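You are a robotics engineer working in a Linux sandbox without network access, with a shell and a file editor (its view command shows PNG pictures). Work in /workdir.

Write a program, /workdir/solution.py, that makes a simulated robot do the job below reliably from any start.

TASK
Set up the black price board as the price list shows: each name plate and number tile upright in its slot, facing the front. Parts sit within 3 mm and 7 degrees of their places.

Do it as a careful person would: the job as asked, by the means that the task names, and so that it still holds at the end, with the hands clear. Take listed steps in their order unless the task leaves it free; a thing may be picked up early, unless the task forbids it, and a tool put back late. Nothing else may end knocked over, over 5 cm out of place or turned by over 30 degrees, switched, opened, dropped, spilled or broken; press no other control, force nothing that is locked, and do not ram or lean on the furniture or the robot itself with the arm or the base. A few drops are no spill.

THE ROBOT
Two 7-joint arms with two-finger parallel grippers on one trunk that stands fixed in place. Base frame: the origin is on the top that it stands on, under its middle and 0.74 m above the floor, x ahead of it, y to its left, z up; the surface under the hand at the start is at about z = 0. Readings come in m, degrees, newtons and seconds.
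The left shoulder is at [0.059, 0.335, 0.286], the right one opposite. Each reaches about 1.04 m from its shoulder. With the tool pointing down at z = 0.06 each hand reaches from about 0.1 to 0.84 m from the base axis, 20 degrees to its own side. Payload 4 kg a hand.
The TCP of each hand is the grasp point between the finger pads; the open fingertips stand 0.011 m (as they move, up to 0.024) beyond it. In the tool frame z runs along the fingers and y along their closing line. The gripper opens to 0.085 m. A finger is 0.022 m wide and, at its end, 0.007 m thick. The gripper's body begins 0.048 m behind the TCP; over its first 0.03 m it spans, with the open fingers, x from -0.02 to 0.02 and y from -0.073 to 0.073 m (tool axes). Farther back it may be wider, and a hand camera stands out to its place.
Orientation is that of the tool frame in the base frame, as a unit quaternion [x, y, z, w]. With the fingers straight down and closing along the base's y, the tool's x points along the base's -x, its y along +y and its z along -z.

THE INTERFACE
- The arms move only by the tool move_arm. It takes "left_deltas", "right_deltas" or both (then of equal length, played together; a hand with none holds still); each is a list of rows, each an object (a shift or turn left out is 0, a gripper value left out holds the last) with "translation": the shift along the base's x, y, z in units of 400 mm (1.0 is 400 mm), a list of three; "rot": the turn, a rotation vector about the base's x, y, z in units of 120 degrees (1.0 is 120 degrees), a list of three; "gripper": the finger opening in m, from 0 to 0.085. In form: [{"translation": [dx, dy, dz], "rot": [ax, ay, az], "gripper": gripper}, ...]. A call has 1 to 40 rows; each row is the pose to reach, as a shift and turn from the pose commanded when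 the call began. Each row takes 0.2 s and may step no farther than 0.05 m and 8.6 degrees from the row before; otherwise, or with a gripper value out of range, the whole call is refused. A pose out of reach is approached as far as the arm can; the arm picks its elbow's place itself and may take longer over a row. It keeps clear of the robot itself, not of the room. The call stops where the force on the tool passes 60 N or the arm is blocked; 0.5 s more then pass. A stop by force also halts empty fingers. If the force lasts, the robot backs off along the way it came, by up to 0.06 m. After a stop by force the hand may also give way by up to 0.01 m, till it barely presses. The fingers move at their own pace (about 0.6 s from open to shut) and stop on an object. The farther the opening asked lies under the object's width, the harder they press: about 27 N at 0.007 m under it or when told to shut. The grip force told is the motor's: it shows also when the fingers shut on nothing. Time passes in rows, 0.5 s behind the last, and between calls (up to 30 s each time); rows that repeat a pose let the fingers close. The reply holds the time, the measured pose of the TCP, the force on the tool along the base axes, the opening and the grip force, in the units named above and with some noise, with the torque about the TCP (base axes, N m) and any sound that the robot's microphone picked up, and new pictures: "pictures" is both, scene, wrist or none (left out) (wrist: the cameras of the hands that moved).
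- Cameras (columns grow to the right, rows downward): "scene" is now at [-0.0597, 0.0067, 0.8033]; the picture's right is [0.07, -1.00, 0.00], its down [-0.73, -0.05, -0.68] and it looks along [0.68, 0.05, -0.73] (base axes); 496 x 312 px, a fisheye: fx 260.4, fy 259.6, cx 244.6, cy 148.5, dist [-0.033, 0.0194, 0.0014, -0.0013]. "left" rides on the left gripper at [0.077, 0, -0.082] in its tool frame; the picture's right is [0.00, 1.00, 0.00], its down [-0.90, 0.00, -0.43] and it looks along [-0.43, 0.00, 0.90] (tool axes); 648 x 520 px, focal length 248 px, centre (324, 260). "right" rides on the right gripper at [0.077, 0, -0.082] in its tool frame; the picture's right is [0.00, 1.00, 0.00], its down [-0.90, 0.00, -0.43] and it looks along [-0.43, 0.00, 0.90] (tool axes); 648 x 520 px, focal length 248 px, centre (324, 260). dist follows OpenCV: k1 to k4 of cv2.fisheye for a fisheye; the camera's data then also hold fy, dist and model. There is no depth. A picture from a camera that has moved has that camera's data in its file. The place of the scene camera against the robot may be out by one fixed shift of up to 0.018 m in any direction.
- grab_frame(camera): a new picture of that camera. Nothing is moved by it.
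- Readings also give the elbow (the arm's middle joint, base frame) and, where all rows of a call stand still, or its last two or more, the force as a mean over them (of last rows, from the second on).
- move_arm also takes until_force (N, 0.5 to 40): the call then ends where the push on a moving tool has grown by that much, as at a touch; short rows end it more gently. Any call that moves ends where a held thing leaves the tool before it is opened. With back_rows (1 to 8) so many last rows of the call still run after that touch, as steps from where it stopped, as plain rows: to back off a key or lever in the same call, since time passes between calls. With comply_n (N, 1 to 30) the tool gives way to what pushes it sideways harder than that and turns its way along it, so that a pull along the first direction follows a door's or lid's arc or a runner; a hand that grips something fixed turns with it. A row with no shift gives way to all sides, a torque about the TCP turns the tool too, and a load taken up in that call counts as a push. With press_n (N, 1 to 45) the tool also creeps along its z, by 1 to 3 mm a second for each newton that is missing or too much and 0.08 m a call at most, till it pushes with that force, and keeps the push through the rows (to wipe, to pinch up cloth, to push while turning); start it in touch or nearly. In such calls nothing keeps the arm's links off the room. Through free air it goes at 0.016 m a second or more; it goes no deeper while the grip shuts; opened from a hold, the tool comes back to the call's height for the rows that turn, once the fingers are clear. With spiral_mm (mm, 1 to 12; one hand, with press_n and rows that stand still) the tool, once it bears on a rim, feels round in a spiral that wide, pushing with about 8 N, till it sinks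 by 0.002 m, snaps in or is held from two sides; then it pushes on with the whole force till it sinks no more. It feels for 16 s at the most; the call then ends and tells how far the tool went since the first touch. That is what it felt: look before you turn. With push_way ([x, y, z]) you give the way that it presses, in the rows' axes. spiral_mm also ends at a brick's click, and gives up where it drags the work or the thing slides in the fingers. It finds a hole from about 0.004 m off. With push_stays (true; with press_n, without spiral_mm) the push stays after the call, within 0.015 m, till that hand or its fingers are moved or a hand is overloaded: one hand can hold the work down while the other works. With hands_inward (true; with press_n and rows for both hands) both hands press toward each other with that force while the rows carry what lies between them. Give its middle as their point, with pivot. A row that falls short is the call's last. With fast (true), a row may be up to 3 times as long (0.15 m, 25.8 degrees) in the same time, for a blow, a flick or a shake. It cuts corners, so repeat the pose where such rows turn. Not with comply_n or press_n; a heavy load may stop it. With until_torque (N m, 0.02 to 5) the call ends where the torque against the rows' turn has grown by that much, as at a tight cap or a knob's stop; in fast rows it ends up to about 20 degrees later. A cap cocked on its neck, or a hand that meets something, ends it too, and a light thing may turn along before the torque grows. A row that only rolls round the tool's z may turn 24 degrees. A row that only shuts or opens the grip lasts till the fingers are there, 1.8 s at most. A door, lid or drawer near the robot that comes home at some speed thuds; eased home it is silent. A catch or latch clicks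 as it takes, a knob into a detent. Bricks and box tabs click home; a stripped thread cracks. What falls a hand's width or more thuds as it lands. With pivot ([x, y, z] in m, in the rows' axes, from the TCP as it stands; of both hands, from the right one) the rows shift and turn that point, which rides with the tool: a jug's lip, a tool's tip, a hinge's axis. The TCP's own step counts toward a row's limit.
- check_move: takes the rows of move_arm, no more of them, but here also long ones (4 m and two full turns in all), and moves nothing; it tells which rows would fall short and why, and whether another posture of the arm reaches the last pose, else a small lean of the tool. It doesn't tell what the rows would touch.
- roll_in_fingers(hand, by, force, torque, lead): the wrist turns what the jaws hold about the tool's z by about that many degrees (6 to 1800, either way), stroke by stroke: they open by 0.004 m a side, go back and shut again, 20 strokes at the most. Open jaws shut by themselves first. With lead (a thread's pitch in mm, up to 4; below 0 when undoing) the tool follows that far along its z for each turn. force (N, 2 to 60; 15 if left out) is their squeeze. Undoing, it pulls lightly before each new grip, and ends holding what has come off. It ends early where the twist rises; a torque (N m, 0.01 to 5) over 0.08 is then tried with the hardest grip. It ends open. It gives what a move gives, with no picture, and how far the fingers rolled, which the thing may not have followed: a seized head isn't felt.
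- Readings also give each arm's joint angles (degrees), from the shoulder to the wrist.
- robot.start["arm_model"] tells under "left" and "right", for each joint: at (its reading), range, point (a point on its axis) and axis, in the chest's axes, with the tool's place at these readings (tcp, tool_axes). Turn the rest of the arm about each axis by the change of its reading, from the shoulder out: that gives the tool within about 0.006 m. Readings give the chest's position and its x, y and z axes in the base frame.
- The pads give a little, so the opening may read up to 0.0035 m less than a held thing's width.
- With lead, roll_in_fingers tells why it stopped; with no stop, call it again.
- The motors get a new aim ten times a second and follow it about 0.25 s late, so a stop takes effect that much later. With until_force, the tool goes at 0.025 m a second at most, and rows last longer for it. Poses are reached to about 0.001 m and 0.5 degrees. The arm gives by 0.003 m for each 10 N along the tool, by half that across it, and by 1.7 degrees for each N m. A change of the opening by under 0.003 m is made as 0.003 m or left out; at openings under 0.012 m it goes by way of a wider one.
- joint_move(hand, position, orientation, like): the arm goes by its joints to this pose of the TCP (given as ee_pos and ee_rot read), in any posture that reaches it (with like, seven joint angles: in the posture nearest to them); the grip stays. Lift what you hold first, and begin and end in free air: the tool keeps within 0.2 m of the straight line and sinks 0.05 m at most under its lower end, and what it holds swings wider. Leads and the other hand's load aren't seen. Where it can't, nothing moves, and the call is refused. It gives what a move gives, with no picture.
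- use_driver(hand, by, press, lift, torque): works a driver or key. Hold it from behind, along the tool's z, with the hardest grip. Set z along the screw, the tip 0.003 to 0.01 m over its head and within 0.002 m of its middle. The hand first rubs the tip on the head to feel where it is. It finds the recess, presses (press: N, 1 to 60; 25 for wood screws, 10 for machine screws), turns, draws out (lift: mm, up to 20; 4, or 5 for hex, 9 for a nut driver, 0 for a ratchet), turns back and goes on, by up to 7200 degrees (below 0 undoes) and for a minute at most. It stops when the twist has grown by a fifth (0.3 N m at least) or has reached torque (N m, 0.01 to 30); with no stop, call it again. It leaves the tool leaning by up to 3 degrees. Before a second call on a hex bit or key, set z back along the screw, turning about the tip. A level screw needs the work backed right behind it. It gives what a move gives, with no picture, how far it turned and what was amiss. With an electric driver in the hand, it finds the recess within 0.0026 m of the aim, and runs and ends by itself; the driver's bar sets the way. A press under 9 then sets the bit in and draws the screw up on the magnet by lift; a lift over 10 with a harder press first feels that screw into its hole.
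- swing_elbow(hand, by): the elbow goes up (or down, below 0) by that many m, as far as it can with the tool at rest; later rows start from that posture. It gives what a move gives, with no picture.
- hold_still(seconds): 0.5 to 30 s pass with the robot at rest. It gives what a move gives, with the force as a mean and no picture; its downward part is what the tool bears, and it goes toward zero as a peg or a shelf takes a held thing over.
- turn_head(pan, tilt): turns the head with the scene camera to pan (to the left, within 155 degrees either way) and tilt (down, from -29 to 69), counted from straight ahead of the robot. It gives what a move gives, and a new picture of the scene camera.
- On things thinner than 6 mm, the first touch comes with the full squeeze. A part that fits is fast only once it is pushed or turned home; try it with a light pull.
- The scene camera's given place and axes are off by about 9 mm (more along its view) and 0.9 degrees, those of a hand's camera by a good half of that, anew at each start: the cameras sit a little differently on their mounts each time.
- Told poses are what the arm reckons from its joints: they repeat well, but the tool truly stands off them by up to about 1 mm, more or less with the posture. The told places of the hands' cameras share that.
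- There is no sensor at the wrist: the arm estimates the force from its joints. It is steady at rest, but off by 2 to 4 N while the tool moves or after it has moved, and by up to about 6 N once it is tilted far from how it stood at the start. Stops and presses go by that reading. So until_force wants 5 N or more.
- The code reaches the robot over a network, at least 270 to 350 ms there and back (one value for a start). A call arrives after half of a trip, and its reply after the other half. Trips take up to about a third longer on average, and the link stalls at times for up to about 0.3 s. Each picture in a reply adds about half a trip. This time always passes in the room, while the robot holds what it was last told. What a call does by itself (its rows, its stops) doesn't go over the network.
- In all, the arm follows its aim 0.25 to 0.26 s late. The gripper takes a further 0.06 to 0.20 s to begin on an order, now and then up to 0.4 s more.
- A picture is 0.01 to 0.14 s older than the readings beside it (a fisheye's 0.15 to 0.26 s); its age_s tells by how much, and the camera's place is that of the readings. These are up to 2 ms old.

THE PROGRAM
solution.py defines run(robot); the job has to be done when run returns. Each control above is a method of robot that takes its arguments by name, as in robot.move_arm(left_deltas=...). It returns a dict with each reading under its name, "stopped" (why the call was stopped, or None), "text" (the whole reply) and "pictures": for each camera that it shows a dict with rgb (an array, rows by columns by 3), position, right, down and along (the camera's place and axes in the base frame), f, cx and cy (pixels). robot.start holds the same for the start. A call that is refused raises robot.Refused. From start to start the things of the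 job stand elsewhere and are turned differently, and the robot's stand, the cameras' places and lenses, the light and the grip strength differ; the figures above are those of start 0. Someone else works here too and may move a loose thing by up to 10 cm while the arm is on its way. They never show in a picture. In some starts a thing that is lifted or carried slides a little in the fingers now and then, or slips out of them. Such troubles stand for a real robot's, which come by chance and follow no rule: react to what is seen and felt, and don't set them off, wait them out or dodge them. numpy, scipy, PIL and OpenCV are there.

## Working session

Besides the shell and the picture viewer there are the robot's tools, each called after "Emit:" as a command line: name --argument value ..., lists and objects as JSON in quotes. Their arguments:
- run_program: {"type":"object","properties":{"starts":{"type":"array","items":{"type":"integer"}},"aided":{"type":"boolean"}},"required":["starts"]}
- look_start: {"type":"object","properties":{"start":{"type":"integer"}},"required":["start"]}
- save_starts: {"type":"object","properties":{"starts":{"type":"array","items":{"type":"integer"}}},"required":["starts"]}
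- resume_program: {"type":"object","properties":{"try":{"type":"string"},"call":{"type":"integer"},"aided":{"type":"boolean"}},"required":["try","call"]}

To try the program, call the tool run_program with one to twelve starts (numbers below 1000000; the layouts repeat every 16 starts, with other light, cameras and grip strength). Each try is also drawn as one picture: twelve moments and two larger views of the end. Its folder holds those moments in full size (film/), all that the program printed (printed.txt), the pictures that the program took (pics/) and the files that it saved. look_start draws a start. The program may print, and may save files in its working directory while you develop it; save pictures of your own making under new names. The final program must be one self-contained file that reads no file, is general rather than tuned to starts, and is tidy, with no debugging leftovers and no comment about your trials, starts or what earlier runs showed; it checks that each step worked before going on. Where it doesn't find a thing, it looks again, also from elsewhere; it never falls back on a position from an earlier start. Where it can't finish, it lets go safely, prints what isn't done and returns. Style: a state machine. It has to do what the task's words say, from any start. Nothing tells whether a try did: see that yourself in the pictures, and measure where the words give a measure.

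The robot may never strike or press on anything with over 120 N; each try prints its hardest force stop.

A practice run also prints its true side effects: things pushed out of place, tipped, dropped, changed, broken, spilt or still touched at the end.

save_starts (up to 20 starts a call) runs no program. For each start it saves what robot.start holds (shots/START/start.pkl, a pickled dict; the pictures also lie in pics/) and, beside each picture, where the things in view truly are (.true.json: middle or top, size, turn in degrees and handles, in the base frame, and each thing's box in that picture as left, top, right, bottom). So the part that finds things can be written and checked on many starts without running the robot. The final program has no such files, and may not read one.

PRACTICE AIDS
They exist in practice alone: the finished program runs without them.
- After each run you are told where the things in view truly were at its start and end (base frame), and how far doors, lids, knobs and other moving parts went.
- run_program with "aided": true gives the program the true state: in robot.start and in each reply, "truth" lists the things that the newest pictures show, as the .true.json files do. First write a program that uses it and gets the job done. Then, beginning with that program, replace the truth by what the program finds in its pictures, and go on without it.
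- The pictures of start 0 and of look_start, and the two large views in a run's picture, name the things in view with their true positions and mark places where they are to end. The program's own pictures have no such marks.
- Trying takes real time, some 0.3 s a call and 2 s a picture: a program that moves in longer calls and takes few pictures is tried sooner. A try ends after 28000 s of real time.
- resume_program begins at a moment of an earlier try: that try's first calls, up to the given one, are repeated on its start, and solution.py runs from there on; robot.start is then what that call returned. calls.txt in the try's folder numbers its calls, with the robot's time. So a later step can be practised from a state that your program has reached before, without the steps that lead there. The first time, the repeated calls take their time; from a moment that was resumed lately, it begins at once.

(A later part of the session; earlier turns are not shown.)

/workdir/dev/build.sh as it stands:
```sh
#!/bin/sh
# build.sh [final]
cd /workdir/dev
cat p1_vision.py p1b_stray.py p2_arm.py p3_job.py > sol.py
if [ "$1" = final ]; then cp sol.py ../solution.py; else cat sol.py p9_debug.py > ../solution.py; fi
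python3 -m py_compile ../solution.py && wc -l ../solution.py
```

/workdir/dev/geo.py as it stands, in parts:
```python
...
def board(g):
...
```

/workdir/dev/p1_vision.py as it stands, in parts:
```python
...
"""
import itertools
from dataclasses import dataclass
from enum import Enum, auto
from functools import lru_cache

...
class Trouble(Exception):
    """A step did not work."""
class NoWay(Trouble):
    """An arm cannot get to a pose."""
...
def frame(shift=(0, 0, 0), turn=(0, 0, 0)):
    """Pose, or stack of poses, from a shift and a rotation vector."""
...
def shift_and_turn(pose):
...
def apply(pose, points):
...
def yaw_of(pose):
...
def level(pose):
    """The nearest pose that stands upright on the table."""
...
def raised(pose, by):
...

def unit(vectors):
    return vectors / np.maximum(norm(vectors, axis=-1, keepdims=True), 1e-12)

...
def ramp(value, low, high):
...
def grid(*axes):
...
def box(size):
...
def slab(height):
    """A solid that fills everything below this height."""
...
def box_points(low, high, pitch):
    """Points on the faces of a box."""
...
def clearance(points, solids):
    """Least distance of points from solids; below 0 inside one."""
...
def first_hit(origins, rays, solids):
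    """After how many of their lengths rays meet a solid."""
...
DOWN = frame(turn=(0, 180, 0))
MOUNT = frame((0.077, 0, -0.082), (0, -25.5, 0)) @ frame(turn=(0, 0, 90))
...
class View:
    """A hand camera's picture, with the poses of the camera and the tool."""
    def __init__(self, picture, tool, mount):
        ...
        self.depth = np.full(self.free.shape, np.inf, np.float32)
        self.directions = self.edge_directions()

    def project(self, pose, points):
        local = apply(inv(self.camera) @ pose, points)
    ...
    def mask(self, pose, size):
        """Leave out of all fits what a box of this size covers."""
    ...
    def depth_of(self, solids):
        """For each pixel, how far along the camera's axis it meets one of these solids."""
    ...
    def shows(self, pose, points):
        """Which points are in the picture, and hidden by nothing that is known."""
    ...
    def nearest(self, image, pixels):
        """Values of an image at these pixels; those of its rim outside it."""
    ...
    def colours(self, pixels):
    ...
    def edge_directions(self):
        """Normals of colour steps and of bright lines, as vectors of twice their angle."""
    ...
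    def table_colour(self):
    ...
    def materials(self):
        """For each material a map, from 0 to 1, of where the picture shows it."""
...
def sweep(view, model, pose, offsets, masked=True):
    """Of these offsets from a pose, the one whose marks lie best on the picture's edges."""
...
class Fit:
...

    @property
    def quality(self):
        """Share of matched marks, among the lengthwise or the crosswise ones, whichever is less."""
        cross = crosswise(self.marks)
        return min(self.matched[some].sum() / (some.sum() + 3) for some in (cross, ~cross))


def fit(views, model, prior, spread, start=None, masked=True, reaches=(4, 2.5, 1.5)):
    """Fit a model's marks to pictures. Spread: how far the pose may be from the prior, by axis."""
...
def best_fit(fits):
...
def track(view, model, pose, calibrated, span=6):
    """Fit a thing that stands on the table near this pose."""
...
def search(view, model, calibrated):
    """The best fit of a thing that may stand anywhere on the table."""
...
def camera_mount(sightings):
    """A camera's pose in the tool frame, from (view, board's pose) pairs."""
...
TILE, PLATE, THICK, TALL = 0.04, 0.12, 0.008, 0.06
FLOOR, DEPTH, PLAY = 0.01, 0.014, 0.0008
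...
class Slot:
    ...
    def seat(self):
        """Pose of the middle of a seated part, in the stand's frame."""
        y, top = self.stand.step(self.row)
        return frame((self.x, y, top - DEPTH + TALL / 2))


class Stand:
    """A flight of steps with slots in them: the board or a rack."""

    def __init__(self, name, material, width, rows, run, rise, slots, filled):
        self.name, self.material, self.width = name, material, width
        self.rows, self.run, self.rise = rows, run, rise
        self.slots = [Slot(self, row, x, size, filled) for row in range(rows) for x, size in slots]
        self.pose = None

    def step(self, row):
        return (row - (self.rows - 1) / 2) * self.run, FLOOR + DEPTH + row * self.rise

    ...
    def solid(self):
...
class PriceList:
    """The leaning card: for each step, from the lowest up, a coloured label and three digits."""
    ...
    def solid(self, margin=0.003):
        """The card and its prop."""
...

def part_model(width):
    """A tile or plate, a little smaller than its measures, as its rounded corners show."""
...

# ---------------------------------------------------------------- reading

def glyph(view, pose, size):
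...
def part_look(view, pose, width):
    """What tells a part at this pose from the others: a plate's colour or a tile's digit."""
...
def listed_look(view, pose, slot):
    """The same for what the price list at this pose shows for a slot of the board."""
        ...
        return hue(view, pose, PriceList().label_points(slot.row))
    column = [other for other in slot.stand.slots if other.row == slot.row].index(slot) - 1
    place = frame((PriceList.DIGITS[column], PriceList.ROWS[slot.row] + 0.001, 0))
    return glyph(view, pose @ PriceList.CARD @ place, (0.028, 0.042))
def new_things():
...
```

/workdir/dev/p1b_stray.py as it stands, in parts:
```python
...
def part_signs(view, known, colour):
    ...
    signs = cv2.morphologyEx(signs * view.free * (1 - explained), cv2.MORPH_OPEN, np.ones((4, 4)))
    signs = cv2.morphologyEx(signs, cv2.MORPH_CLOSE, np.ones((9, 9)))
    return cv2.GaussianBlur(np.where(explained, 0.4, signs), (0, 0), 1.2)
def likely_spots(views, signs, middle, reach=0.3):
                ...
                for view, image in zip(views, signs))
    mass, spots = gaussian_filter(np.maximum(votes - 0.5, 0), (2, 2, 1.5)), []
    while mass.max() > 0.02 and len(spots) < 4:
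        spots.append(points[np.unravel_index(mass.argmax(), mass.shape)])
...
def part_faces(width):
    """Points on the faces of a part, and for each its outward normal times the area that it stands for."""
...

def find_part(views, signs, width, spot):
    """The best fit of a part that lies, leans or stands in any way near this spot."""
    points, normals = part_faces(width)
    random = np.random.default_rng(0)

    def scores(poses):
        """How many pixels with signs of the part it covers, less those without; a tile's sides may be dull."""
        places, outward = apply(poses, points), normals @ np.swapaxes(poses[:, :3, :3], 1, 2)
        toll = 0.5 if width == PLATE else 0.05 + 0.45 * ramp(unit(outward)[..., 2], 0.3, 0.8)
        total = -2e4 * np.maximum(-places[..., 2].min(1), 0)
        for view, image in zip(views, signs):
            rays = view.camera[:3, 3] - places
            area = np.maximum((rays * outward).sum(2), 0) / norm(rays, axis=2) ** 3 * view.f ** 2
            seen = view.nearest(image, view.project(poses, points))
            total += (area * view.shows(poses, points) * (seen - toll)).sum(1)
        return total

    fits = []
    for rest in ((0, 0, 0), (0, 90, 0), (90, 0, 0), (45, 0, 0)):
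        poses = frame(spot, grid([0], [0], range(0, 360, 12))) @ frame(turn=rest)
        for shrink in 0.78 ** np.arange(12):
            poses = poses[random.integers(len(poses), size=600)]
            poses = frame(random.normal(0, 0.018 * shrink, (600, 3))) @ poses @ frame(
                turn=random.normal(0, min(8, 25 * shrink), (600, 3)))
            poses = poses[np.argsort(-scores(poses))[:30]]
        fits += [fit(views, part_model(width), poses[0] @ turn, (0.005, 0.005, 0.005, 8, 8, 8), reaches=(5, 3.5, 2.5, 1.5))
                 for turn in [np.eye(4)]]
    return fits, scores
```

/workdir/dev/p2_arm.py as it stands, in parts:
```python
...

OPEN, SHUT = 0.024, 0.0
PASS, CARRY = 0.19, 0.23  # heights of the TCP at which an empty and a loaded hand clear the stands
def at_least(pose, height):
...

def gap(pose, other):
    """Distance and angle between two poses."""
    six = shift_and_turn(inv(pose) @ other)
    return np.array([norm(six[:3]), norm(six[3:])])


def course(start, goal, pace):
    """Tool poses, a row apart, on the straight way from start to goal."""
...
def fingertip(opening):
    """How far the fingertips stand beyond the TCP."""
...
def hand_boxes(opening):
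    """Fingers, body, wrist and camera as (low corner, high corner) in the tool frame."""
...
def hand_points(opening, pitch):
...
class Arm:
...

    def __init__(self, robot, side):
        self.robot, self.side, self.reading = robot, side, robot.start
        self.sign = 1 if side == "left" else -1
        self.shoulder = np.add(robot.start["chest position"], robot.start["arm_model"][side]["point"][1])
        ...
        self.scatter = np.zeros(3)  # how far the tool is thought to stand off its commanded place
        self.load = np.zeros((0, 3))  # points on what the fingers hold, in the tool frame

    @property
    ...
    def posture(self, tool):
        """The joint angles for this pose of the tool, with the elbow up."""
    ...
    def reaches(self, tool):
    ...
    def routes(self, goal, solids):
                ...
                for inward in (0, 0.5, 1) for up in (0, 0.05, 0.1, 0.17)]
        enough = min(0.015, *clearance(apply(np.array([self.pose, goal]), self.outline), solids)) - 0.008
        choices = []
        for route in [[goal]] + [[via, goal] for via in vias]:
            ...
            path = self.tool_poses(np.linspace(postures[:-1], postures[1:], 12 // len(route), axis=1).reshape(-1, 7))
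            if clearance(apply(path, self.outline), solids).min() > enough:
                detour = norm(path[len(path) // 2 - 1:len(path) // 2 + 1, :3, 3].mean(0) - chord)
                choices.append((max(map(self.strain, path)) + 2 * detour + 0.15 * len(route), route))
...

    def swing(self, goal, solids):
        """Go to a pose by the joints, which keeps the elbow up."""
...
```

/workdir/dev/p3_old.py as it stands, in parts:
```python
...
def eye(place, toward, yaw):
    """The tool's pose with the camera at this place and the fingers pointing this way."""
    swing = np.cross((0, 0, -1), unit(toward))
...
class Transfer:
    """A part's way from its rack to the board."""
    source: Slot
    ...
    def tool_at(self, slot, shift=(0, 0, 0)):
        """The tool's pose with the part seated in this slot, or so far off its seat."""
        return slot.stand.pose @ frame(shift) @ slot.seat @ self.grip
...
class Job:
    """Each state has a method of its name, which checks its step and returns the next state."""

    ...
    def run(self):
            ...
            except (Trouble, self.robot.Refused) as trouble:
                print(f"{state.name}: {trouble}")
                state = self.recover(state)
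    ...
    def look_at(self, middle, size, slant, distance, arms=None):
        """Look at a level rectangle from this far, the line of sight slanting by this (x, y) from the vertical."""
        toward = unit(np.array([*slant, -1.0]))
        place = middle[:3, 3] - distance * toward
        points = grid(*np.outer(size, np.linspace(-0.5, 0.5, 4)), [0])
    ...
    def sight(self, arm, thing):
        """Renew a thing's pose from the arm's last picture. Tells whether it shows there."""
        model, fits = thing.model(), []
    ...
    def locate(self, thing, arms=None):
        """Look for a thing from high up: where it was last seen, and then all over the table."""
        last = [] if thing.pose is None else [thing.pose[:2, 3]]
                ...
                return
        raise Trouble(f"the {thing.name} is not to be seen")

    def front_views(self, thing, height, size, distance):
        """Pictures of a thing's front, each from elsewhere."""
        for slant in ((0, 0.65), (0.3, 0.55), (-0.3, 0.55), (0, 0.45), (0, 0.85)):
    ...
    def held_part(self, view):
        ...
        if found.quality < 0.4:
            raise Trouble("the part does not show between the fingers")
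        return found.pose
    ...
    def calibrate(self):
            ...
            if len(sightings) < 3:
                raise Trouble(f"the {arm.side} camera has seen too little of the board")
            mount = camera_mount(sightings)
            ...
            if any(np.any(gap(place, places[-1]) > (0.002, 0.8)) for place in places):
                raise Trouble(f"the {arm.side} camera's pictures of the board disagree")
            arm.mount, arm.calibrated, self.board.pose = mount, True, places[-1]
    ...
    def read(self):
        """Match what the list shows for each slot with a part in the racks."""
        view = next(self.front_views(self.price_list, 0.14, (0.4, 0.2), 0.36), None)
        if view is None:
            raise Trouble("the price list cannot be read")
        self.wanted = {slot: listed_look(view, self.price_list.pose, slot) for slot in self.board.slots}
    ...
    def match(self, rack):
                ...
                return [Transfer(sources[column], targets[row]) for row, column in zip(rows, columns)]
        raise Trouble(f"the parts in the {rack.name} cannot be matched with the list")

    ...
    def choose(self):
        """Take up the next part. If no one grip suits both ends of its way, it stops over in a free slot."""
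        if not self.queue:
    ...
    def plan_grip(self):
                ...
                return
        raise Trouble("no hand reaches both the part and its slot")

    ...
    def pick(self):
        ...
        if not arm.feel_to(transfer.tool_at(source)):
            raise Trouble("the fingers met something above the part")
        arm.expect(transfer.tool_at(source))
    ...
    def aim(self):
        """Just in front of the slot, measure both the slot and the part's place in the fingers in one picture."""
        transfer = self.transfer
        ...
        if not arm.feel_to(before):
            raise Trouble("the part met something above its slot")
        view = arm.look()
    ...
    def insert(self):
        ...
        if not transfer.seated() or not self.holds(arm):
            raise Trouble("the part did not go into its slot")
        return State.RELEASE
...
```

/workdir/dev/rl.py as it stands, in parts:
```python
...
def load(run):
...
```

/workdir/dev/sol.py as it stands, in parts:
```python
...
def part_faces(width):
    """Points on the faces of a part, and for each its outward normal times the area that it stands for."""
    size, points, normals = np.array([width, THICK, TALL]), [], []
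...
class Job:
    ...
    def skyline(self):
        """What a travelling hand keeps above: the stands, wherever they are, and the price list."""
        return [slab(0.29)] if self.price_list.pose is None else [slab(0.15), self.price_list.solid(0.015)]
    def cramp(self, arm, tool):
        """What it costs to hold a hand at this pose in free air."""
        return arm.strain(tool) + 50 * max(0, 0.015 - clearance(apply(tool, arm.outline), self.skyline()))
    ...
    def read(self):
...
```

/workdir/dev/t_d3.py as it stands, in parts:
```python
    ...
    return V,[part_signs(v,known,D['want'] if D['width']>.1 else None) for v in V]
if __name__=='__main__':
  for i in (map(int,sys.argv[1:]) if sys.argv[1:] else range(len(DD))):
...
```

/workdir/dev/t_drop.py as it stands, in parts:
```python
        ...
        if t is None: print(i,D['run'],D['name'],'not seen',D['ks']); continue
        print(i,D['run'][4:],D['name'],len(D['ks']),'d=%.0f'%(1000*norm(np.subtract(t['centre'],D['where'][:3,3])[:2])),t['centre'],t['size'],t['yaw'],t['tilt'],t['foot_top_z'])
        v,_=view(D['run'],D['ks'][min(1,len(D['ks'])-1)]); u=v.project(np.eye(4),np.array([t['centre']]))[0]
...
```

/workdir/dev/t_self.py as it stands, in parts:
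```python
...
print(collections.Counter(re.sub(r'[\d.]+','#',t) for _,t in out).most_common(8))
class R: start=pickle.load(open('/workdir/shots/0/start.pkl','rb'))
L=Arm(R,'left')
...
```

View /workdir/dev/m.png

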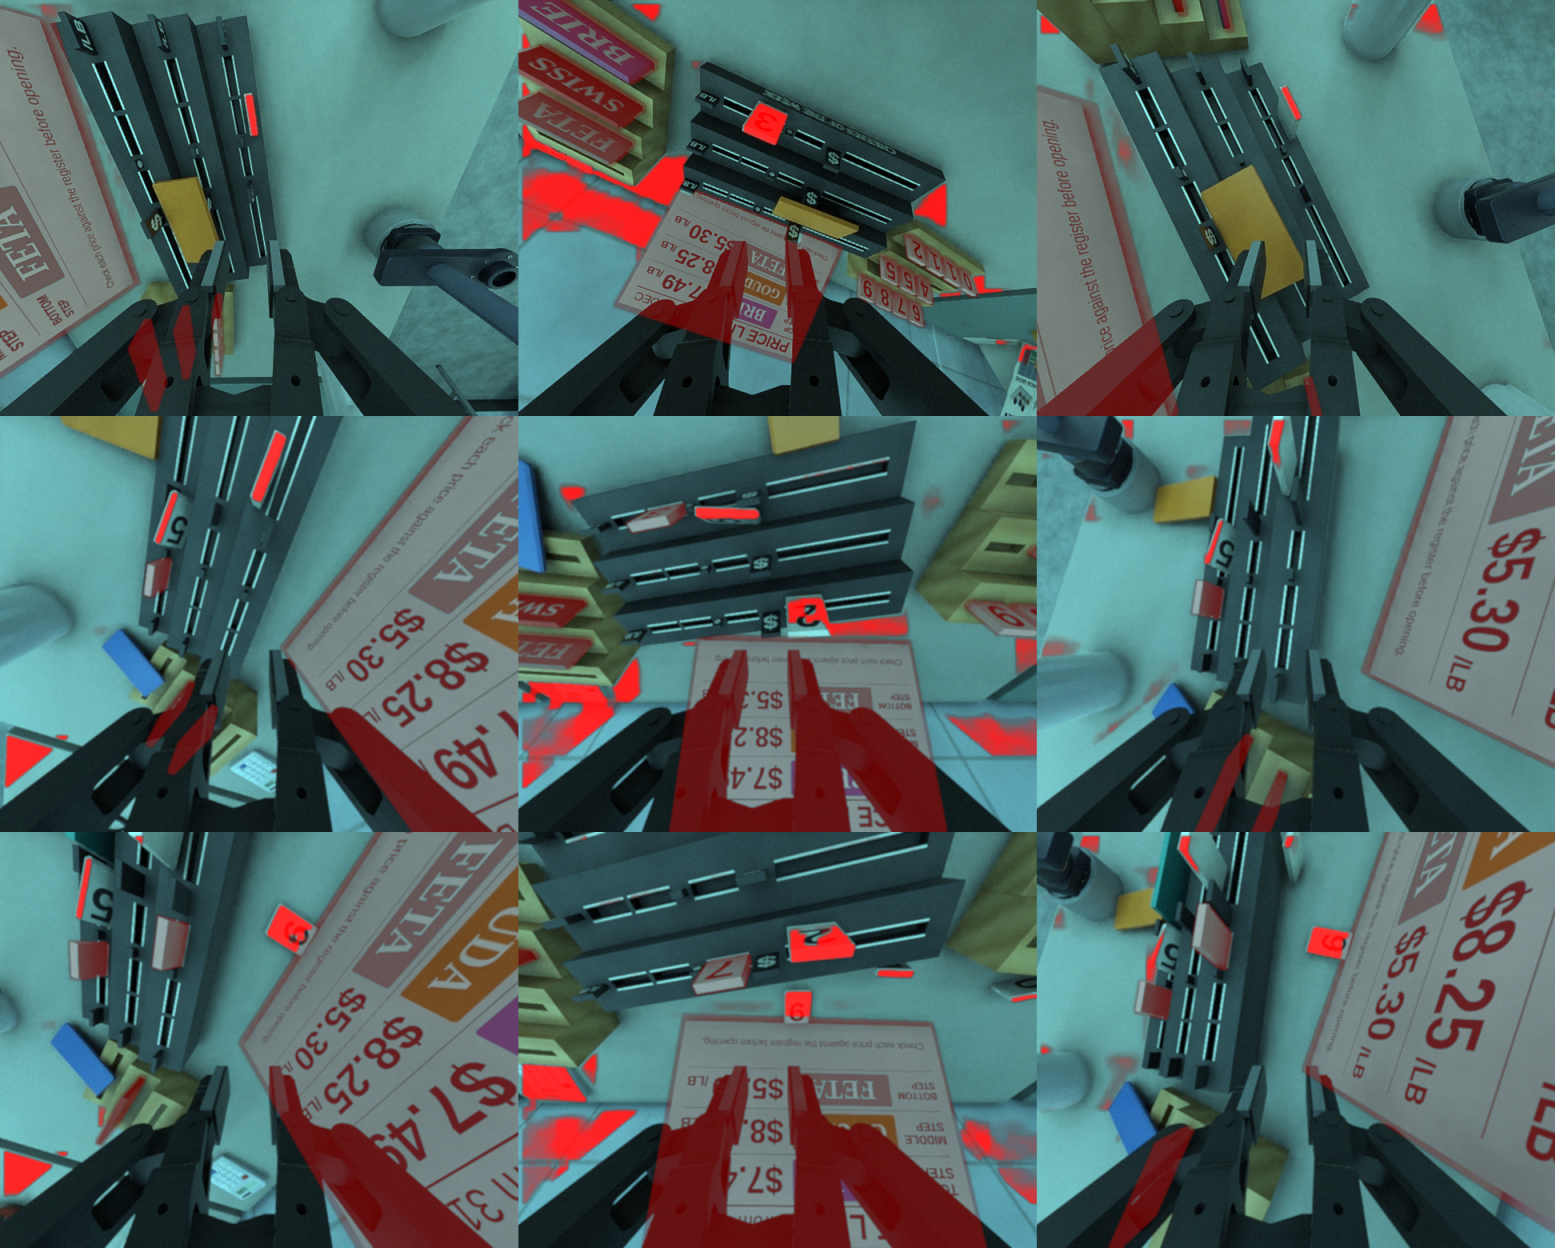

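```bash
cd /workdir/dev; python3 - <<'E'
s=open('p1b_stray.py').read()
s=s.replace("np.ones((9, 9))","np.ones((13, 13))").replace("np.maximum(votes - 0.5, 0)","np.maximum(votes - 1, 0)").replace("mass.max() > 0.02","mass.max() > 0.005")
a=s.index('def find_part')
s=s[:a]+'''def find_part(views, signs, width, spot):
    """The best fit of a part that lies, leans or stands in any way near this spot."""
    (points, normals), model = part_faces(width), part_model(width)
    random = np.random.default_rng(0)

    def scores(poses):
        """The pixels with signs of the part that it covers, less those without; a tile's sides may be dull."""
        places, outward = apply(poses, points), normals @ np.swapaxes(poses[:, :3, :3], 1, 2)
        lit = 1 if width == PLATE else ramp(unit(outward)[..., 2], 0.1, 0.7)
        total = -1e5 * np.maximum(-places[..., 2].min(1), 0)
        for view, image in zip(views, signs):
            rays = view.camera[:3, 3] - places
            area = np.maximum((rays * outward).sum(2), 0) / norm(rays, axis=2) ** 3 * view.f ** 2
            seen = view.nearest(image, view.project(poses, points))
            total += (area * view.shows(poses, points) * ((0.3 + lit) * seen - 0.05 - 0.5 * lit)).sum(1)
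        return total

    fits = []
    for rest, sway in (((0, 0, 0), 0), ((0, 90, 0), 0), ((90, 0, 0), 0), ((30, 0, 0), 1), ((70, 0, 0), 1), ((69, 69, 69), 1)):
        poses = frame(spot, grid([0], [0], range(0, 360, 12))) @ frame(turn=rest)
        for shrink in 0.78 ** np.arange(13):
            poses = poses[random.integers(len(poses), size=500)]
            poses[:, :3, :3] = frame(turn=random.normal(0, min(10, 30 * shrink), (500, 3)) * (sway, sway, 1))[:, :3, :3] @ poses[:, :3, :3]
            poses[:, :3, 3] += random.normal(0, 0.018 * shrink, (500, 3)) + 0.05 * (spot - poses[:, :3, 3])* shrink
            poses = poses[np.argsort(-scores(poses))[:25]]
        fits += [fit(views, model, poses[0], (0.005, 0.005, 0.005, 8, 8, 8), reaches=(6, 4, 3, 2, 1.5))]
    return fits, scores
'''
open('p1b_stray.py','w').write(s)
E
./build.sh; python3 t_d3.py
```

```text
1332 ../solution.py
0 feta spots [27. 39. 87.] | 1mm 334/374 s5852 | 25mm 87/295 s2020 | 64mm 37/198 s607 | 1mm 334/374 s5852 | 1mm 334/374 s5852 | 1mm 334/374 s5852  t 1.5 0.2 2.4
1 gouda spots [35. 32.] | 1mm 310/366 s3184 | 23mm 96/231 s1852 | 82mm 50/50 s43 | 7mm 131/392 s3259 | 55mm 30/42 s526 | 81mm 49/49 s48  t 1.3 0.2 2.3
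2 three spots [  3. 397. 284. 337.] | 3mm 48/194 s1362 | 3mm 44/198 s1874 | 1mm 181/211 s5521 | 1mm 181/211 s5519 | 1mm 181/211 s5520 | 1mm 181/211 s5519  t 1.1 0.2 1.7
3 five spots [  6.  67. 382. 286.] | 16mm 35/218 s1588 | 22mm 21/252 s1991 | 22mm 30/243 s5967 | 21mm 34/252 s5738 | 23mm 31/230 s6040 | 23mm 28/230 s6040  t 1.1 0.3 1.7
4 eight spots [ 20. 227. 335. 285.] | 28mm 61/195 s482 | 19mm 85/175 s583 | 1mm 124/143 s2104 | 1mm 124/143 s2103 | 1mm 124/143 s2102 | 1mm 124/143 s2103  t 1.0 0.2 1.6
5 brie spots [31. 34. 80. 53.] | 22mm 53/278 s3268 | 63mm 79/359 s2154 | 1mm 276/300 s9535 | 1mm 276/300 s9534 | 1mm 276/300 s9534 | 1mm 276/300 s9534  t 1.2 0.2 2.5
6 five spots [  6. 171. 208. 144.] | 24mm 75/252 s757 | 18mm 93/243 s1073 | 1mm 183/227 s3795 | 1mm 183/227 s3795 | 1mm 184/226 s3795 | 1mm 184/226 s3795  t 0.9 0.2 1.6
7 gouda spots [38. 46.] | 25mm 25/250 s3643 | 25mm 34/239 s3615 | 5mm 103/331 s9040 | 3mm 183/323 s8862 | 3mm 178/322 s8855 | 2mm 272/342 s8659  t 1.3 0.2 2.3
8 three spots [ 22. 262. 215.] | 2mm 155/176 s884 | 14mm 97/178 s422 | 79mm 10/24 s95 | 4mm 85/176 s901 | 4mm 88/176 s908 | 65mm 7/28 s50  t 0.8 0.2 1.3
9 brie spots [19. 43. 76. 77.] | 16mm 65/329 s8570 | 32mm 59/286 s6930 | 1mm 249/360 s21415 | 1mm 301/388 s20876 | 1mm 301/388 s20878 | 1mm 301/388 s20878  t 1.3 0.2 2.5
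10 zero spots [253.]  t 0.8 0.2 0.0
11 feta spots [16. 47. 76.] | 1mm 256/363 s7619 | 24mm 96/373 s3839 | 26mm 74/302 s2414 | 1mm 267/364 s7665 | 1mm 267/364 s7675 | 1mm 267/364 s7675  t 1.3 0.2 2.5
12 eight spots [226. 244. 258.  20.] | 164mm 21/108 s398 | 162mm 16/93 s344 | 56mm 0/0 s0 | 136mm 19/99 s280 | 55mm 0/0 s0 | 57mm 0/0 s0  t 0.9 0.2 1.7
13 seven spots [357.  22. 127. 298.] | 141mm 40/220 s375 | 3mm 193/252 s767 | 92mm 26/37 s5 | 120mm 51/225 s346 | 93mm 44/230 s249 | 98mm 27/210 s171  t 1.0 0.3 1.8
14 two spots [176.  17.  81. 138.] | 12mm 99/132 s773 | 3mm 144/184 s1154 | 15mm 58/171 s188 | 12mm 98/131 s773 | 3mm 144/184 s1154 | 1mm 100/185 s1118  t 0.7 0.2 1.4
15 gouda spots [18. 50. 74. 74.] | 14mm 41/285 s1026 | 56mm 27/281 s1527 | 1mm 224/341 s4372 | 1mm 224/341 s4369 | 1mm 224/341 s4372 | 1mm 224/341 s4372  t 1.4 0.2 2.6
16 brie spots [35. 41. 40. 93.] | 6mm 45/123 s727 | 57mm 40/90 s1533 | 3mm 96/190 s2684 | 2mm 123/188 s2566 | 6mm 114/179 s2421 | 6mm 114/179 s2423  t 1.1 0.2 1.9
17 five spots [ 19. 275. 235. 352.] | 11mm 85/160 s226 | 8mm 102/215 s609 | 46mm 4/16 s163 | 18mm 68/145 s388 | 28mm 5/7 s162 | 37mm 4/12 s179  t 1.1 0.2 1.7
18 two spots [ 27. 130. 418. 155.] | 0mm 133/202 s1136 | 13mm 100/195 s923 | 130mm 9/44 s1309 | 6mm 83/216 s1202 | 5mm 100/216 s1199 | 116mm 14/45 s290  t 1.1 0.2 1.8
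19 five spots [ 31. 158. 226.] | 0mm 190/215 s622 | 14mm 129/227 s310 | 50mm 20/58 s9 | 0mm 190/215 s622 | 49mm 14/25 s-1031 | 50mm 34/59 s-49  t 1.1 0.2 1.8
20 zero spots [220.  28. 309. 219.] | 105mm 17/18 s-1 | 0mm 125/177 s353 | 103mm 3/7 s-23 | 121mm 24/55 s88 | 72mm 1/2 s0 | 103mm 20/37 s14  t 1.1 0.2 1.8
21 feta spots [19. 45. 78.] | 1mm 225/305 s3579 | 13mm 95/196 s366 | 11mm 138/302 s-2371 | 1mm 227/305 s3575 | 1mm 227/305 s3575 | 1mm 227/305 s3575  t 1.0 0.2 2.1
22 nine spots [  7. 325. 190. 135.] | 27mm 55/235 s708 | 18mm 70/229 s799 | 1mm 171/223 s3313 | 1mm 172/223 s3320 | 1mm 171/223 s3316 | 1mm 172/223 s3318  t 1.2 0.3 2.0
23 brie spots []  t 0.8 0.1 0.0
24 feta spots [19. 52. 72.] | 1mm 274/298 s4105 | 28mm 53/315 s452 | 56mm 56/257 s-4346 | 1mm 273/297 s4125 | 1mm 274/298 s4105 | 55mm 48/262 s-4392  t 1.6 0.3 2.6
25 gouda spots [38. 23.] | 1mm 339/380 s5412 | 25mm 75/243 s2649 | 81mm 0/0 s0 | 1mm 339/380 s5412 | 1mm 339/380 s5412 | 38mm 59/223 s-1707  t 1.5 0.2 2.5
26 zero spots [  3. 148. 352.] | 110mm 13/32 s436 | 21mm 29/99 s384 | 14mm 29/96 s933 | 9mm 39/97 s727 | 11mm 37/95 s927 | 21mm 31/87 s1032  t 1.1 0.2 1.7
27 eight spots [328.  22. 267.] | 1mm 198/228 s1209 | 12mm 95/211 s1177 | 83mm 0/0 s0 | 1mm 198/228 s1209 | 1mm 198/228 s1209 | 10mm 82/207 s1071  t 1.1 0.3 1.7
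28 four spots [519.  18. 515. 147.] | 89mm 33/126 s529 | 70mm 29/129 s375 | 10mm 40/96 s597 | 10mm 39/98 s620 | 11mm 30/101 s587 | 10mm 38/98 s617  t 1.1 0.2 1.7
29 two spots [ 17. 123. 248.  97.] | 17mm 48/134 s967 | 17mm 41/153 s760 | 24mm 52/111 s1314 | 29mm 66/165 s-662 | 27mm 61/134 s827 | 29mm 63/161 s-566  t 1.1 0.2 1.7
30 five spots [244. 361.  32. 311.] | 1mm 186/220 s875 | 13mm 121/229 s617 | 75mm 34/46 s26 | 1mm 186/220 s875 | 1mm 186/220 s875 | 66mm 10/39 s38  t 1.0 0.2 1.7
31 gouda spots [40. 21.] | 1mm 276/370 s5594 | 40mm 85/228 s2584 | 92mm 0/0 s0 | 1mm 276/369 s5528 | 0mm 282/370 s5465 | 0mm 282/370 s5465  t 1.4 0.2 2.4
32 five spots [ 27. 356. 300. 304.] | 1mm 183/220 s999 | 15mm 122/230 s549 | 77mm 5/33 s33 | 6mm 111/227 s997 | 5mm 92/229 s1002 | 66mm 46/53 s26  t 1.2 0.2 1.7
33 eight spots [ 17. 476. 422. 164.] | 11mm 55/149 s899 | 11mm 51/162 s1173 | 0mm 156/210 s4007 | 0mm 156/210 s4008 | 0mm 157/210 s4009 | 0mm 156/210 s4008  t 1.2 0.3 1.7
34 two spots [204. 385.  91. 323.]  t 1.1 0.2 0.0
35 feta spots [18. 60. 65.] | 2mm 171/209 s1510 | 6mm 69/160 s-334 | 60mm 39/64 s879 | 2mm 171/209 s1510 | 64mm 40/65 s793 | 59mm 39/65 s856  t 0.6 0.1 1.2
36 five spots [  5. 161.  93.  73.] | 7mm 45/134 s821 | 8mm 72/153 s1419 | 15mm 63/150 s595 | 3mm 94/185 s2366 | 3mm 95/185 s2365 | 3mm 96/186 s2363  t 0.9 0.2 1.6
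37 four spots [345. 500. 428.  39.] | 28mm 11/41 s-627 | 37mm 13/33 s-485 | 13mm 33/44 s-24 | 17mm 26/35 s223 | 18mm 23/35 s111 | 20mm 19/31 s235  t 1.0 0.2 1.6
38 seven spots [289. 338.]  t 0.9 0.2 0.0
```

```bash
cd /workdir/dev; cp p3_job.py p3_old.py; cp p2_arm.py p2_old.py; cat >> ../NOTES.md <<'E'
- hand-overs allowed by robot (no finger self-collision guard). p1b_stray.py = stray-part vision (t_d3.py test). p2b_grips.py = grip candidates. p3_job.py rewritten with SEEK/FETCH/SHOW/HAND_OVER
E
cat > p1b_stray.py <<'E'


# ---------------------------------------------------------------- a part that has fallen

def part_signs(view, known, colour):
    """A map, from 0 to 1, of where a picture shows a plate of this hue, or else a tile; known solids left out."""
    rgb = cv2.GaussianBlur(view.rgb, (0, 0), 0.8) / view.table_colour()
    if colour is None:
        light = rgb.max(2)
        around = cv2.morphologyEx(light, cv2.MORPH_OPEN, np.ones((65, 65)))
        pale = ramp(-np.ptp(rgb, axis=2) / (light + 0.15), -0.24, -0.14)
        signs = pale * ramp(light, 1.03, 1.18) * ramp(light / (around + 0.01), 1.15, 1.3)
    else:
        signs = view.materials()["vivid"] * ramp(unit(rgb - rgb.mean(2, keepdims=True)) @ colour, 0.92, 0.96)
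    explained = cv2.dilate(np.uint8(view.depth_of(known) < view.depth + 0.003), np.ones((5, 5)))
    signs = cv2.morphologyEx(signs * view.free * (1 - explained), cv2.MORPH_OPEN, np.ones((3, 3)))
    signs = cv2.morphologyEx(signs, cv2.MORPH_CLOSE, np.ones((13, 13)))
    return cv2.GaussianBlur(np.where(explained, 0.4, signs), (0, 0), 1.2)


def likely_spots(views, middle, reach):
    """Places within reach of a point at which two or more pictures show signs of the part, the best first."""
    axes = (*(np.arange(at - reach, at + reach, 0.005) for at in middle[:2]), np.arange(0.006, 0.17, 0.005))
    points = np.stack(np.meshgrid(*axes, indexing="ij"), -1)
    votes = sum(view.shows(np.eye(4), points) * (2 * view.nearest(view.signs, view.project(np.eye(4), points)) - 1)
                for view in views)
    mass, spots = gaussian_filter(ramp(votes, 1, 2.5), (2, 2, 1.5)), []
    mass *= ramp(-norm(points[..., :2] - middle[:2], axis=-1), -reach, 0)
    while mass.max() > 0.002 and len(spots) < 3:
        spots.append(points[np.unravel_index(mass.argmax(), mass.shape)])
        mass[norm(points[..., :2] - spots[-1][:2], axis=-1) < 0.06] = 0
    return spots


@lru_cache
def part_faces(width):
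    """Points on the faces of a part, and for each its outward normal times the area that it stands for."""
    size, counts, points, normals = part_size(width), (7 if width == PLATE else 4, 2, 5), [], []
    for axis, sign in itertools.product(np.eye(3), (-1, 1)):
        face = size * grid(*([sign / 2] if flat else (np.arange(count) + 0.5) / count - 0.5
                             for flat, count in zip(axis, counts)))
        points += list(face)
        normals += len(face) * [sign * axis * size.prod() / (size @ axis) / len(face)]
    return np.array(points), np.array(normals)


def coverage(views, poses, width):
    """The pixels with signs that a part covers at these poses, less those without; a tile's sides may be dull."""
    points, normals = part_faces(width)
    places, outward = apply(poses, points), normals @ np.swapaxes(poses[:, :3, :3], 1, 2)
    lit = 1 if width == PLATE else ramp(unit(outward)[..., 2], 0.1, 0.7)
    total = -1e5 * np.maximum(-places[..., 2].min(1), 0)
    for view in views:
        rays = view.camera[:3, 3] - places
        area = np.maximum((rays * outward).sum(2), 0) / norm(rays, axis=2) ** 3 * view.f ** 2
        seen = view.nearest(view.signs, view.project(poses, points))
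        total += (area * view.shows(poses, points) * ((0.3 + lit) * seen - 0.05 - 0.5 * lit)).sum(1)
    return total


def refit_part(views, width, pose):
    return fit(views, part_model(width), pose, (0.005, 0.005, 0.005, 8, 8, 8), reaches=(6, 4, 3, 2, 1.5))


def find_part(views, width, spot):
    """The best fit of a part that stands, lies or leans near this spot; any face may be its front."""
    random, fits = np.random.default_rng(0), []
    for rest, sway in (((0, 0, 0), 0), ((0, 90, 0), 0), ((90, 0, 0), 0),
                       ((30, 0, 0), 1), ((70, 0, 0), 1), ((69, 69, 69), 1)):
        poses = frame(spot, grid([0], [0], range(0, 360, 12))) @ frame(turn=rest)
        for shrink in 0.78 ** np.arange(13):
            poses = poses[random.integers(len(poses), size=500)]
            places, turns = poses[:, :3, 3], random.normal(0, min(10, 30 * shrink), (500, 3)) * (sway, sway, 1)
            poses = frame(random.normal(places, 0.018 * shrink), turns) @ frame(-places) @ poses
            poses = poses[np.argsort(-coverage(views, poses, width))[:25]]
        fits.append(refit_part(views, width, poses[0]))
    return max(fits, key=lambda found: found.matched.sum() * found.share)


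def printed_way(view, pose, width):
    """A part's pose, turned so that the face in view is its upright front; None if that face is plain.

    The print stands above the middle, so it leaves a wider border at the foot."""
    if apply(inv(pose), view.camera[:3, 3])[1] > 0:
        pose = pose @ frame(turn=(0, 0, 180))
    points = grid(np.linspace(-0.36, 0.36, 30) * width, [-THICK / 2], np.linspace(-0.021, 0.021, 29))
    shown = view.shows(pose, points)
    if shown.mean() < 0.3:
        return None
    shade = np.log(view.colours(view.project(pose, points)).min(1) + 10)
    ground = np.percentile(shade[shown], 30 if width == PLATE else 70)
    ink = (shown & (np.abs(shade - ground) > 0.6)).reshape(30, 29)
    if ink.sum() < 0.06 * shown.sum():
        return None
    rows = np.minimum(ink.sum(0), 4) - 2 * shown.reshape(30, 29).mean(0)
    upright = rows[-8:].sum() - rows[:8].sum()
    return None if abs(upright) < 4 else pose @ frame(turn=(0, 180 * (upright < 0), 0))
E
cat > p2b_grips.py <<'E'


# ---------------------------------------------------------------- grips
# A grip is the tool's pose in the frame of the part that it holds.

def grip_on(side, lean):
    """A grip by the faces from the top, with the camera to the left (0) or right (180)."""
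    return frame((0, 0, TALL / 2 - 0.01), (0, lean, 0)) @ frame((0, 0, 0.012), (0, 0, side)) @ DOWN


def by_the_top(grip, width):
    """Whether a part can be set into a slot with this grip."""
    x, _, z = apply(grip, (0, 0, 0.012))
    return abs(grip[1, 1]) > 0.98 and grip[2, 2] < -0.89 and abs(x) < width / 2 - 0.015 and 0.014 < z < 0.035


def span_of(grip, width):
    return float(part_size(width)[np.abs(grip[:3, 1]).argmax()])


def squared(grip):
    """The grip once the shut fingers have lined the part up."""
    closing = grip[:3, 1]
    axis = np.round(closing)
    place = grip[:3, 3] * (1 - np.abs(axis))
    return frame(place, np.degrees(np.cross(closing, axis))) @ frame(-grip[:3, 3]) @ grip


@lru_cache
def all_grips(width):
    """Grips by the faces and by the edges as (cost, grip), the firmest first."""
    size, grips = part_size(width), []
    angles = np.add.outer((0, 90, 180, 270), (-36, -24, -12, 0, 12, 24, 36, 45)).ravel()
    for closing, angle in itertools.product(np.eye(3)[size < 0.07], angles):
        section = grid(*(np.arange(0.0005 - side / 2, side / 2, 0.001) if side else [0] for side in size * (1 - closing)))
        pointing = apply(frame(turn=angle * closing), np.roll(closing, 1))
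        across = np.cross(closing, pointing)
        for aside in np.arange(-6, 7) * (0.008 if width == PLATE else 0.004):
            depths = section[np.abs(section @ across - aside) < 0.011] @ pointing
            for tip in depths.min(initial=1) + np.array([0.006, 0.009, 0.013, 0.017, 0.022]):
                contact = np.sum(depths < tip)  # in square millimetres
                if contact < 75 or len(depths) == 0:
                    continue
                grip = frame(aside * across + (tip - fingertip(size @ closing)) * pointing)
                grip[:3, :3] = np.c_[across, closing, pointing]
                grips += [(60 / contact + 6 * abs(aside), grip @ frame(turn=(0, 0, side))) for side in (0, 180)]
    return sorted(grips, key=lambda choice: choice[0])


def closing_in(span, opening):
    """Points that a hand sweeps as it comes up to a part and shuts on it, in the tool frame."""
    wide, shut = hand_points(round(opening, 3), 0.008), hand_points(span, 0.008)
    return np.vstack([shut, wide, wide - (0, 0, 0.015), wide - (0, 0, 0.03)])


class Relief:
    """The heights of solids around a place, for telling fast what is above them all."""
    PITCH, REACH = 0.0015, 0.3

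    def __init__(self, solids, middle):
        self.corner = middle[:2] - self.REACH
        steps = np.arange(0, 2 * self.REACH, self.PITCH)
        origins = np.stack(np.meshgrid(*np.add.outer(self.corner, steps), [1], indexing="ij"), -1)[:, :, 0]
        self.heights = cv2.dilate(1 - first_hit(origins, np.array([0, 0, -1.0]), solids), np.ones((3, 3)))

    def headroom(self, points):
        rows, columns = ((points[:, :2] - self.corner) / self.PITCH + 0.5).astype(int).clip(0, len(self.heights) - 1).T
        return (points[:, 2] - self.heights[rows, columns]).min()
E
python3 - <<'E'
s=open('p1_vision.py').read()
s=s.replace('''    @property
    def quality(self):''','''    @property
    def share(self):
        return self.matched.sum() / (len(self.marks) + 3)

    @property
    def quality(self):''')
s=s.replace('''        self.directions = self.edge_directions()
''','''        self.directions = self.edge_directions()
        self.signs = None  # where the picture shows a part that is being sought
''')
s=s.replace('''def part_model(width):''','''def part_size(width):
    return np.array([width, THICK, TALL])


@lru_cache
def part_model(width):''')
open('p1_vision.py','w').write(s)

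s=open('p2_arm.py').read()
s=s.replace('''    def __init__(self, robot, side):
        self.robot, self.side, self.reading = robot, side, robot.start
''','''    def __init__(self, robot, side, reading):
        self.robot, self.side, self.reading = robot, side, reading
''')
s=s.replace('''        self.load = np.zeros((0, 3))  # points on what the fingers hold, in the tool frame
''','''        self.opening = OPEN  # what the fingers were last opened to
        self.span, self.load = 0, np.zeros((0, 3))  # the width of what they hold, and points on it in the tool frame
''')
s=s.replace('''    @property
    def outline(self):''','''    @property
    def holds(self):
        return self.span > 0 and abs(self.width - self.span) < 0.0045

    @property
    def outline(self):''')
s=s.replace('''        enough = min(0.015, *clearance(apply(np.array([self.pose, goal]), self.outline), solids)) - 0.008
''','''        ends = apply(np.array([self.pose, goal]), self.outline)
        margins = [min(0.015, *clearance(ends, [solid])) - 0.008 for solid in solids]
''').replace('''            if clearance(apply(path, self.outline), solids).min() > enough:
''','''            swept = apply(path, self.outline)
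            if all(clearance(swept, [solid]).min() > margin for solid, margin in zip(solids, margins)):
''')
a=s.index('    def swing(')
s=s[:a]+'''    def note(self, reading):
        """Keep the reading that a move has given, and see that the load is still there."""
        self.reading.update(reading)
        self.scatter = np.zeros(3)
        if self.span and not self.holds:
            raise Trouble("the part has slipped out of the fingers")

    def move(self, rows, **options):
        self.note(self.robot.move_arm(**{f"{self.side}_deltas": rows}, **options))

    def swing(self, goal, solids):
        """Go to a pose by the joints, which keeps the elbow up."""
        for route in self.routes(goal, solids)[:5]:
            try:
                for pose in route:
                    self.note(self.robot.joint_move(
                        hand=self.side, position=pose[:3, 3].tolist(), like=self.posture(pose).tolist(),
                        orientation=Rotation.from_matrix(pose[:3, :3]).as_quat().tolist()))
                    if self.reading["stopped"]:
                        raise Trouble(f"the {self.side} hand was stopped on its way")
            except self.robot.Refused:
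                continue
            self.expect(goal)
            return
        raise NoWay(f"the {self.side} hand finds no way to where it should go")

    def go_to(self, goal, pace=0.02, **options):
        """A short straight move. Tells whether it went without a stop."""
        self.move(self.rows(course(self.pose, goal, max(pace, gap(self.pose, goal)[0] / 38))), **options)
        miss = self.pose[:3, 3] - goal[:3, 3]
        self.scatter = 0.6 * miss * (norm(miss) < 0.002 and not self.reading["stopped"])
        return not self.reading["stopped"]

    def expect(self, goal, within=(0.005, 2)):
        if np.any(gap(self.pose, goal) > within):
            raise Trouble(f"the {self.side} hand did not get where it should")

    def feel_to(self, goal, pace=0.005, force=8):
        """A straight move that ends at a touch. Tells whether it went without one."""
        return self.go_to(goal, pace, until_force=force)

    def feel_round(self):
        """Press down lightly and circle till what the hand holds sinks."""
        self.move(3 * [{}], press_n=9, spiral_mm=3, push_way=[0, 0, -1])

    def rise(self, height):
        if self.pose[2, 3] < height - 0.005:
            goal = at_least(self.pose, height)
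            self.go_to(goal)
            self.expect(goal, (0.012, 4))

    def open(self, opening=OPEN):
        self.opening, self.span, self.load = opening, 0, np.zeros((0, 3))
        if abs(self.width - opening) > 0.002:
            self.move([{"gripper": opening}, {}, {}])
        if self.width < opening - 0.005:
            raise Trouble(f"the {self.side} hand does not open")

    def shut_on(self, span, load):
        self.move([{"gripper": 0}] + 4 * [{}])
        self.span, self.load = span, load
        if not self.holds:
            raise Trouble("the fingers have not got the part")

    def withdraw(self, distance):
        """Let go and draw the fingers back."""
        self.open(self.opening)
        self.feel_to(backed(self.pose, distance), force=12)

    def look(self):
        self.reading.update(self.robot.grab_frame(camera=self.side))
        self.view = View(self.reading["pictures"][self.side], self.pose, self.mount)
        return self.view
'''
s=s.replace("OPEN, SHUT = 0.024, 0.0","OPEN = 0.024")
s=s.replace('''def gap(pose, other):''','''def backed(tool, distance):
    return tool @ frame((0, 0, -distance))


def gap(pose, other):''')
open('p2_arm.py','w').write(s)
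E
sed -i 's/p2_arm.py p3_job.py/p2_arm.py p2b_grips.py p3_job.py/' build.sh
cat > p3_job.py <<'E'


# ---------------------------------------------------------------- the workplace

SURE = 0.65  # least quality of a fit that counts as having found a thing
LOOKOUTS = ((0.3, 0.33), (0.3, -0.33), (0.3, 0), (0.55, 0), (0.3, 0.52), (0.3, -0.52),
            (0.5, 0.3), (0.5, -0.3), (0.18, 0.18), (0.18, -0.18))
MEETING = (0.31, 0, 0.37)  # where one hand holds a part out to the other


def eye(place, toward, yaw):
    """The tool's pose with the camera at this place and the fingers pointing this way."""
    swing = np.cross((0, 0, -1), unit(toward))
    turned = frame(turn=unit(swing) * np.degrees(np.arcsin(norm(swing)))) @ frame(turn=(0, 0, yaw)) @ DOWN
    return frame(place) @ turned @ frame(-MOUNT[:3, 3])


def ring(radius, angles):
    return radius * np.c_[np.cos(np.radians(angles)), np.sin(np.radians(angles))]


def cheapest(choices):
    return sorted(choices, key=lambda choice: choice[0])


class Workplace:
    """The two arms and the things on the table: getting about among them and looking at them."""

    def __init__(self, robot):
        self.robot, reading = robot, dict(robot.start)
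        self.arms = [Arm(robot, "left", reading), Arm(robot, "right", reading)]
        self.things = self.board, self.number_rack, self.plate_rack, self.price_list = new_things()
        self.slots = self.board.slots + self.number_rack.slots + self.plate_rack.slots

    def other(self, arm):
        return self.arms[arm is self.arms[0]]

    def fixtures(self, margin=0.003):
        """The price list, the robot's posts and the parts that stand in slots."""
        posts = [(frame((*post, 0.15)), box((0.1, 0.1, 0.3))) for post in (Arm.MAST, *(a.shoulder[:2] for a in self.arms))]
        parts = [(slot.pose, box(part_size(slot.width))) for slot in self.slots if slot.filled]
        return [self.price_list.solid(margin), *posts, *parts]

    def solids(self, margin=0.003):
        return [slab(0), *self.fixtures(margin), *(stand.solid() for stand in self.things[:3])]

    def skyline(self):
        """What a travelling hand keeps above: the stands, wherever they are, and the price list."""
        return [slab(0.29)] if self.price_list.pose is None else [slab(0.15), self.price_list.solid(0.015)]

    def cramp(self, arm, tool):
        """What it costs to hold a hand at this pose in free air."""
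        return arm.strain(tool) + 50 * max(0, 0.015 - clearance(apply(tool, arm.outline), self.skyline()))

    def travel(self, arm, goal):
        """Rise clear of the stands and go to a pose above them, keeping away from the other hand."""
        other = self.other(arm)
        arm.rise(arm.pose[2, 3] + 0.166 - apply(arm.pose, arm.outline)[:, 2].min())
        hull = np.array([(other.outline.min(0) - 0.02, other.outline.max(0) + 0.02)])
        arm.swing(goal, [*self.skyline(), (other.pose, hull)])

    def park(self, arm):
        goal = frame((0.2, arm.sign * 0.64, 0.36), (0, 0, -arm.sign * 115)) @ DOWN
        if gap(arm.pose, goal)[0] > 0.02:
            self.travel(arm, goal)

    def gets_to(self, arm, goal):
        """Park the other hand and travel to a pose. Tells whether there was a way."""
        self.park(self.other(arm))
        try:
            self.travel(arm, goal)
        except NoWay:
            return False
        return True

    def meet(self, holder, grip, poses):
        """Hold a part out and bring the other hand to one of these (cost, pose in the part's frame)."""
        def cost(arm, tool):
            return self.cramp(arm, tool) + 5 * max(0, 0.15 - arm.sign * backed(tool, Arm.HAND)[1, 3])

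        other = self.other(holder)
        parts = frame(MEETING, Rotation.random(900, 0).as_rotvec(degrees=True))
        easy = cheapest((cost(holder, part @ grip), part) for part in parts)[:250]
        choices = cheapest((held + extra + cost(other, part @ pose), part, pose)
                           for held, part in easy for extra, pose in poses)
        for _, part, pose in choices[:5]:
            if self.gets_to(holder, part @ grip):
                with suppress(NoWay):
                    self.travel(other, holder.pose @ inv(grip) @ pose)
                    return pose
        raise Trouble("the hands cannot be brought together")

    def look_at(self, middle, size, slant, distance, arms=None):
        """Look at a level rectangle from this far, the line of sight slanting by this (x, y) from the vertical.

        Returns the arm that took the picture, or None if none gets there with ease."""
        toward = unit(np.array([*slant, -1.0]))
        place = middle[:3, 3] - distance * toward
        points = grid(*np.outer(size, np.linspace(-0.5, 0.5, 4)), [0])
        choices = []
        for arm, yaw, share in itertools.product(arms or self.arms, range(0, 360, 15), (0, 0.5, 1)):
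            tool, view = at_least(eye(place, toward * (share, share, 1), yaw), PASS), arm.view
            pixels = view.project(view.tool @ inv(tool) @ middle, points)
            cost = self.cramp(arm, tool) + 3 * (1 - view.nearest(view.free, pixels).mean())
            if cost < 1:
                choices.append((cost + gap(arm.pose, tool) @ (0.2, 0.0005), arm, tool))
        for _, arm, tool in cheapest(choices)[:4]:
            if self.gets_to(arm, tool):
                arm.look()
                return arm
        return None

    def sight(self, arm, thing):
        """Renew a thing's pose from the arm's last picture. Tells whether it shows there."""
        model, fits = thing.model(), []
        if thing.pose is not None:
            fits.append(track(arm.view, model, thing.pose, arm.calibrated))
            if fits[0].quality > (0.5 if np.all(gap(fits[0].pose, thing.pose) < (0.003, 1)) else 0.8):
                thing.pose = fits[0].pose
                return True
        fits += filter(None, [search(arm.view, model, arm.calibrated)])
        best = max(fits, key=lambda found: found.quality, default=None)
        if best is None or best.quality < SURE:
            return False
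        thing.pose = best.pose
        return True

    def locate(self, thing, arms=None):
        """Look for a thing from high up: where it was last seen, and then all over the table."""
        last = [] if thing.pose is None else [thing.pose[:2, 3]]
        for x, y in last + list(LOOKOUTS):
            arm = self.look_at(frame((x, y, 0.05)), (0.3, 0.3), (0.4 * (x > 0.45), 0), 0.45, arms)
            if arm is None:
                continue
            for other in self.things:
                if other.pose is None and other is not thing:
                    self.sight(arm, other)
            if self.sight(arm, thing):
                return
        raise Trouble(f"the {thing.name} is not to be seen")

    def confirm(self, arm, stand):
        """Renew a stand's pose from the arm's last picture; if it isn't there, find it and fail the step."""
        if not self.sight(arm, stand):
            self.locate(stand, [arm] if arm.holds else None)
            raise Trouble(f"the {stand.name} was not where it had been")

    def front_views(self, thing, height, size, distance):
        """Pictures of a thing's front, each from elsewhere."""
        for ahead, aside in itertools.product((0.9, 0.6, 0.4), (0, 0.45, -0.45, 0.9, -0.9)):
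            middle = raised(level(thing.pose), height)
            arm = self.look_at(middle, size, middle[:2, :2] @ (aside, ahead), distance)
            if arm and self.sight(arm, thing):
                yield arm.view
            elif arm:
                self.locate(thing)

    def seeking_views(self, spot, slants, distance, size, colour):
        """Pictures of a spot, with the signs of a fallen part marked in them."""
        for slant in slants:
            ray = np.array([*-slant, 1])
            hidden = first_hit(spot + 0.015 * ray, ray, self.solids()) < np.inf
            arm = None if hidden else self.look_at(frame(spot), (size, size), slant, distance)
            if arm:
                arm.view.depth = arm.view.depth_of(self.solids())
                arm.view.signs = part_signs(arm.view, self.fixtures(), colour)
                yield arm.view


# ---------------------------------------------------------------- the job

@dataclass(eq=False)
class Transfer:
    """A part's way from its rack to the board."""
    source: Slot  # where it stands; None once it has been taken out
    goal: Slot
    target: Slot = None  # where it goes next: its goal, or a slot where it stops over for a new grip
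    arm: Arm = None
    grip: np.ndarray = None
    pose: np.ndarray = None  # where it was last seen or felt, while it is lost
    checked: bool = False  # whether the other hand's camera has seen it in the fingers
    failures: int = 0

    @property
    def width(self):
        return self.goal.width

    def tool_at(self, slot, shift=(0, 0, 0)):
        """The tool's pose with the part seated in this slot, or so far off its seat."""
        return slot.pose @ frame(shift) @ self.grip

    def seated(self):
        return self.arm.pose[2, 3] - self.tool_at(self.target)[2, 3] < DEPTH / 3


class State(Enum):
    SURVEY = auto()
    CALIBRATE = auto()
    READ = auto()
    CHOOSE = auto()
    APPROACH = auto()
    PICK = auto()
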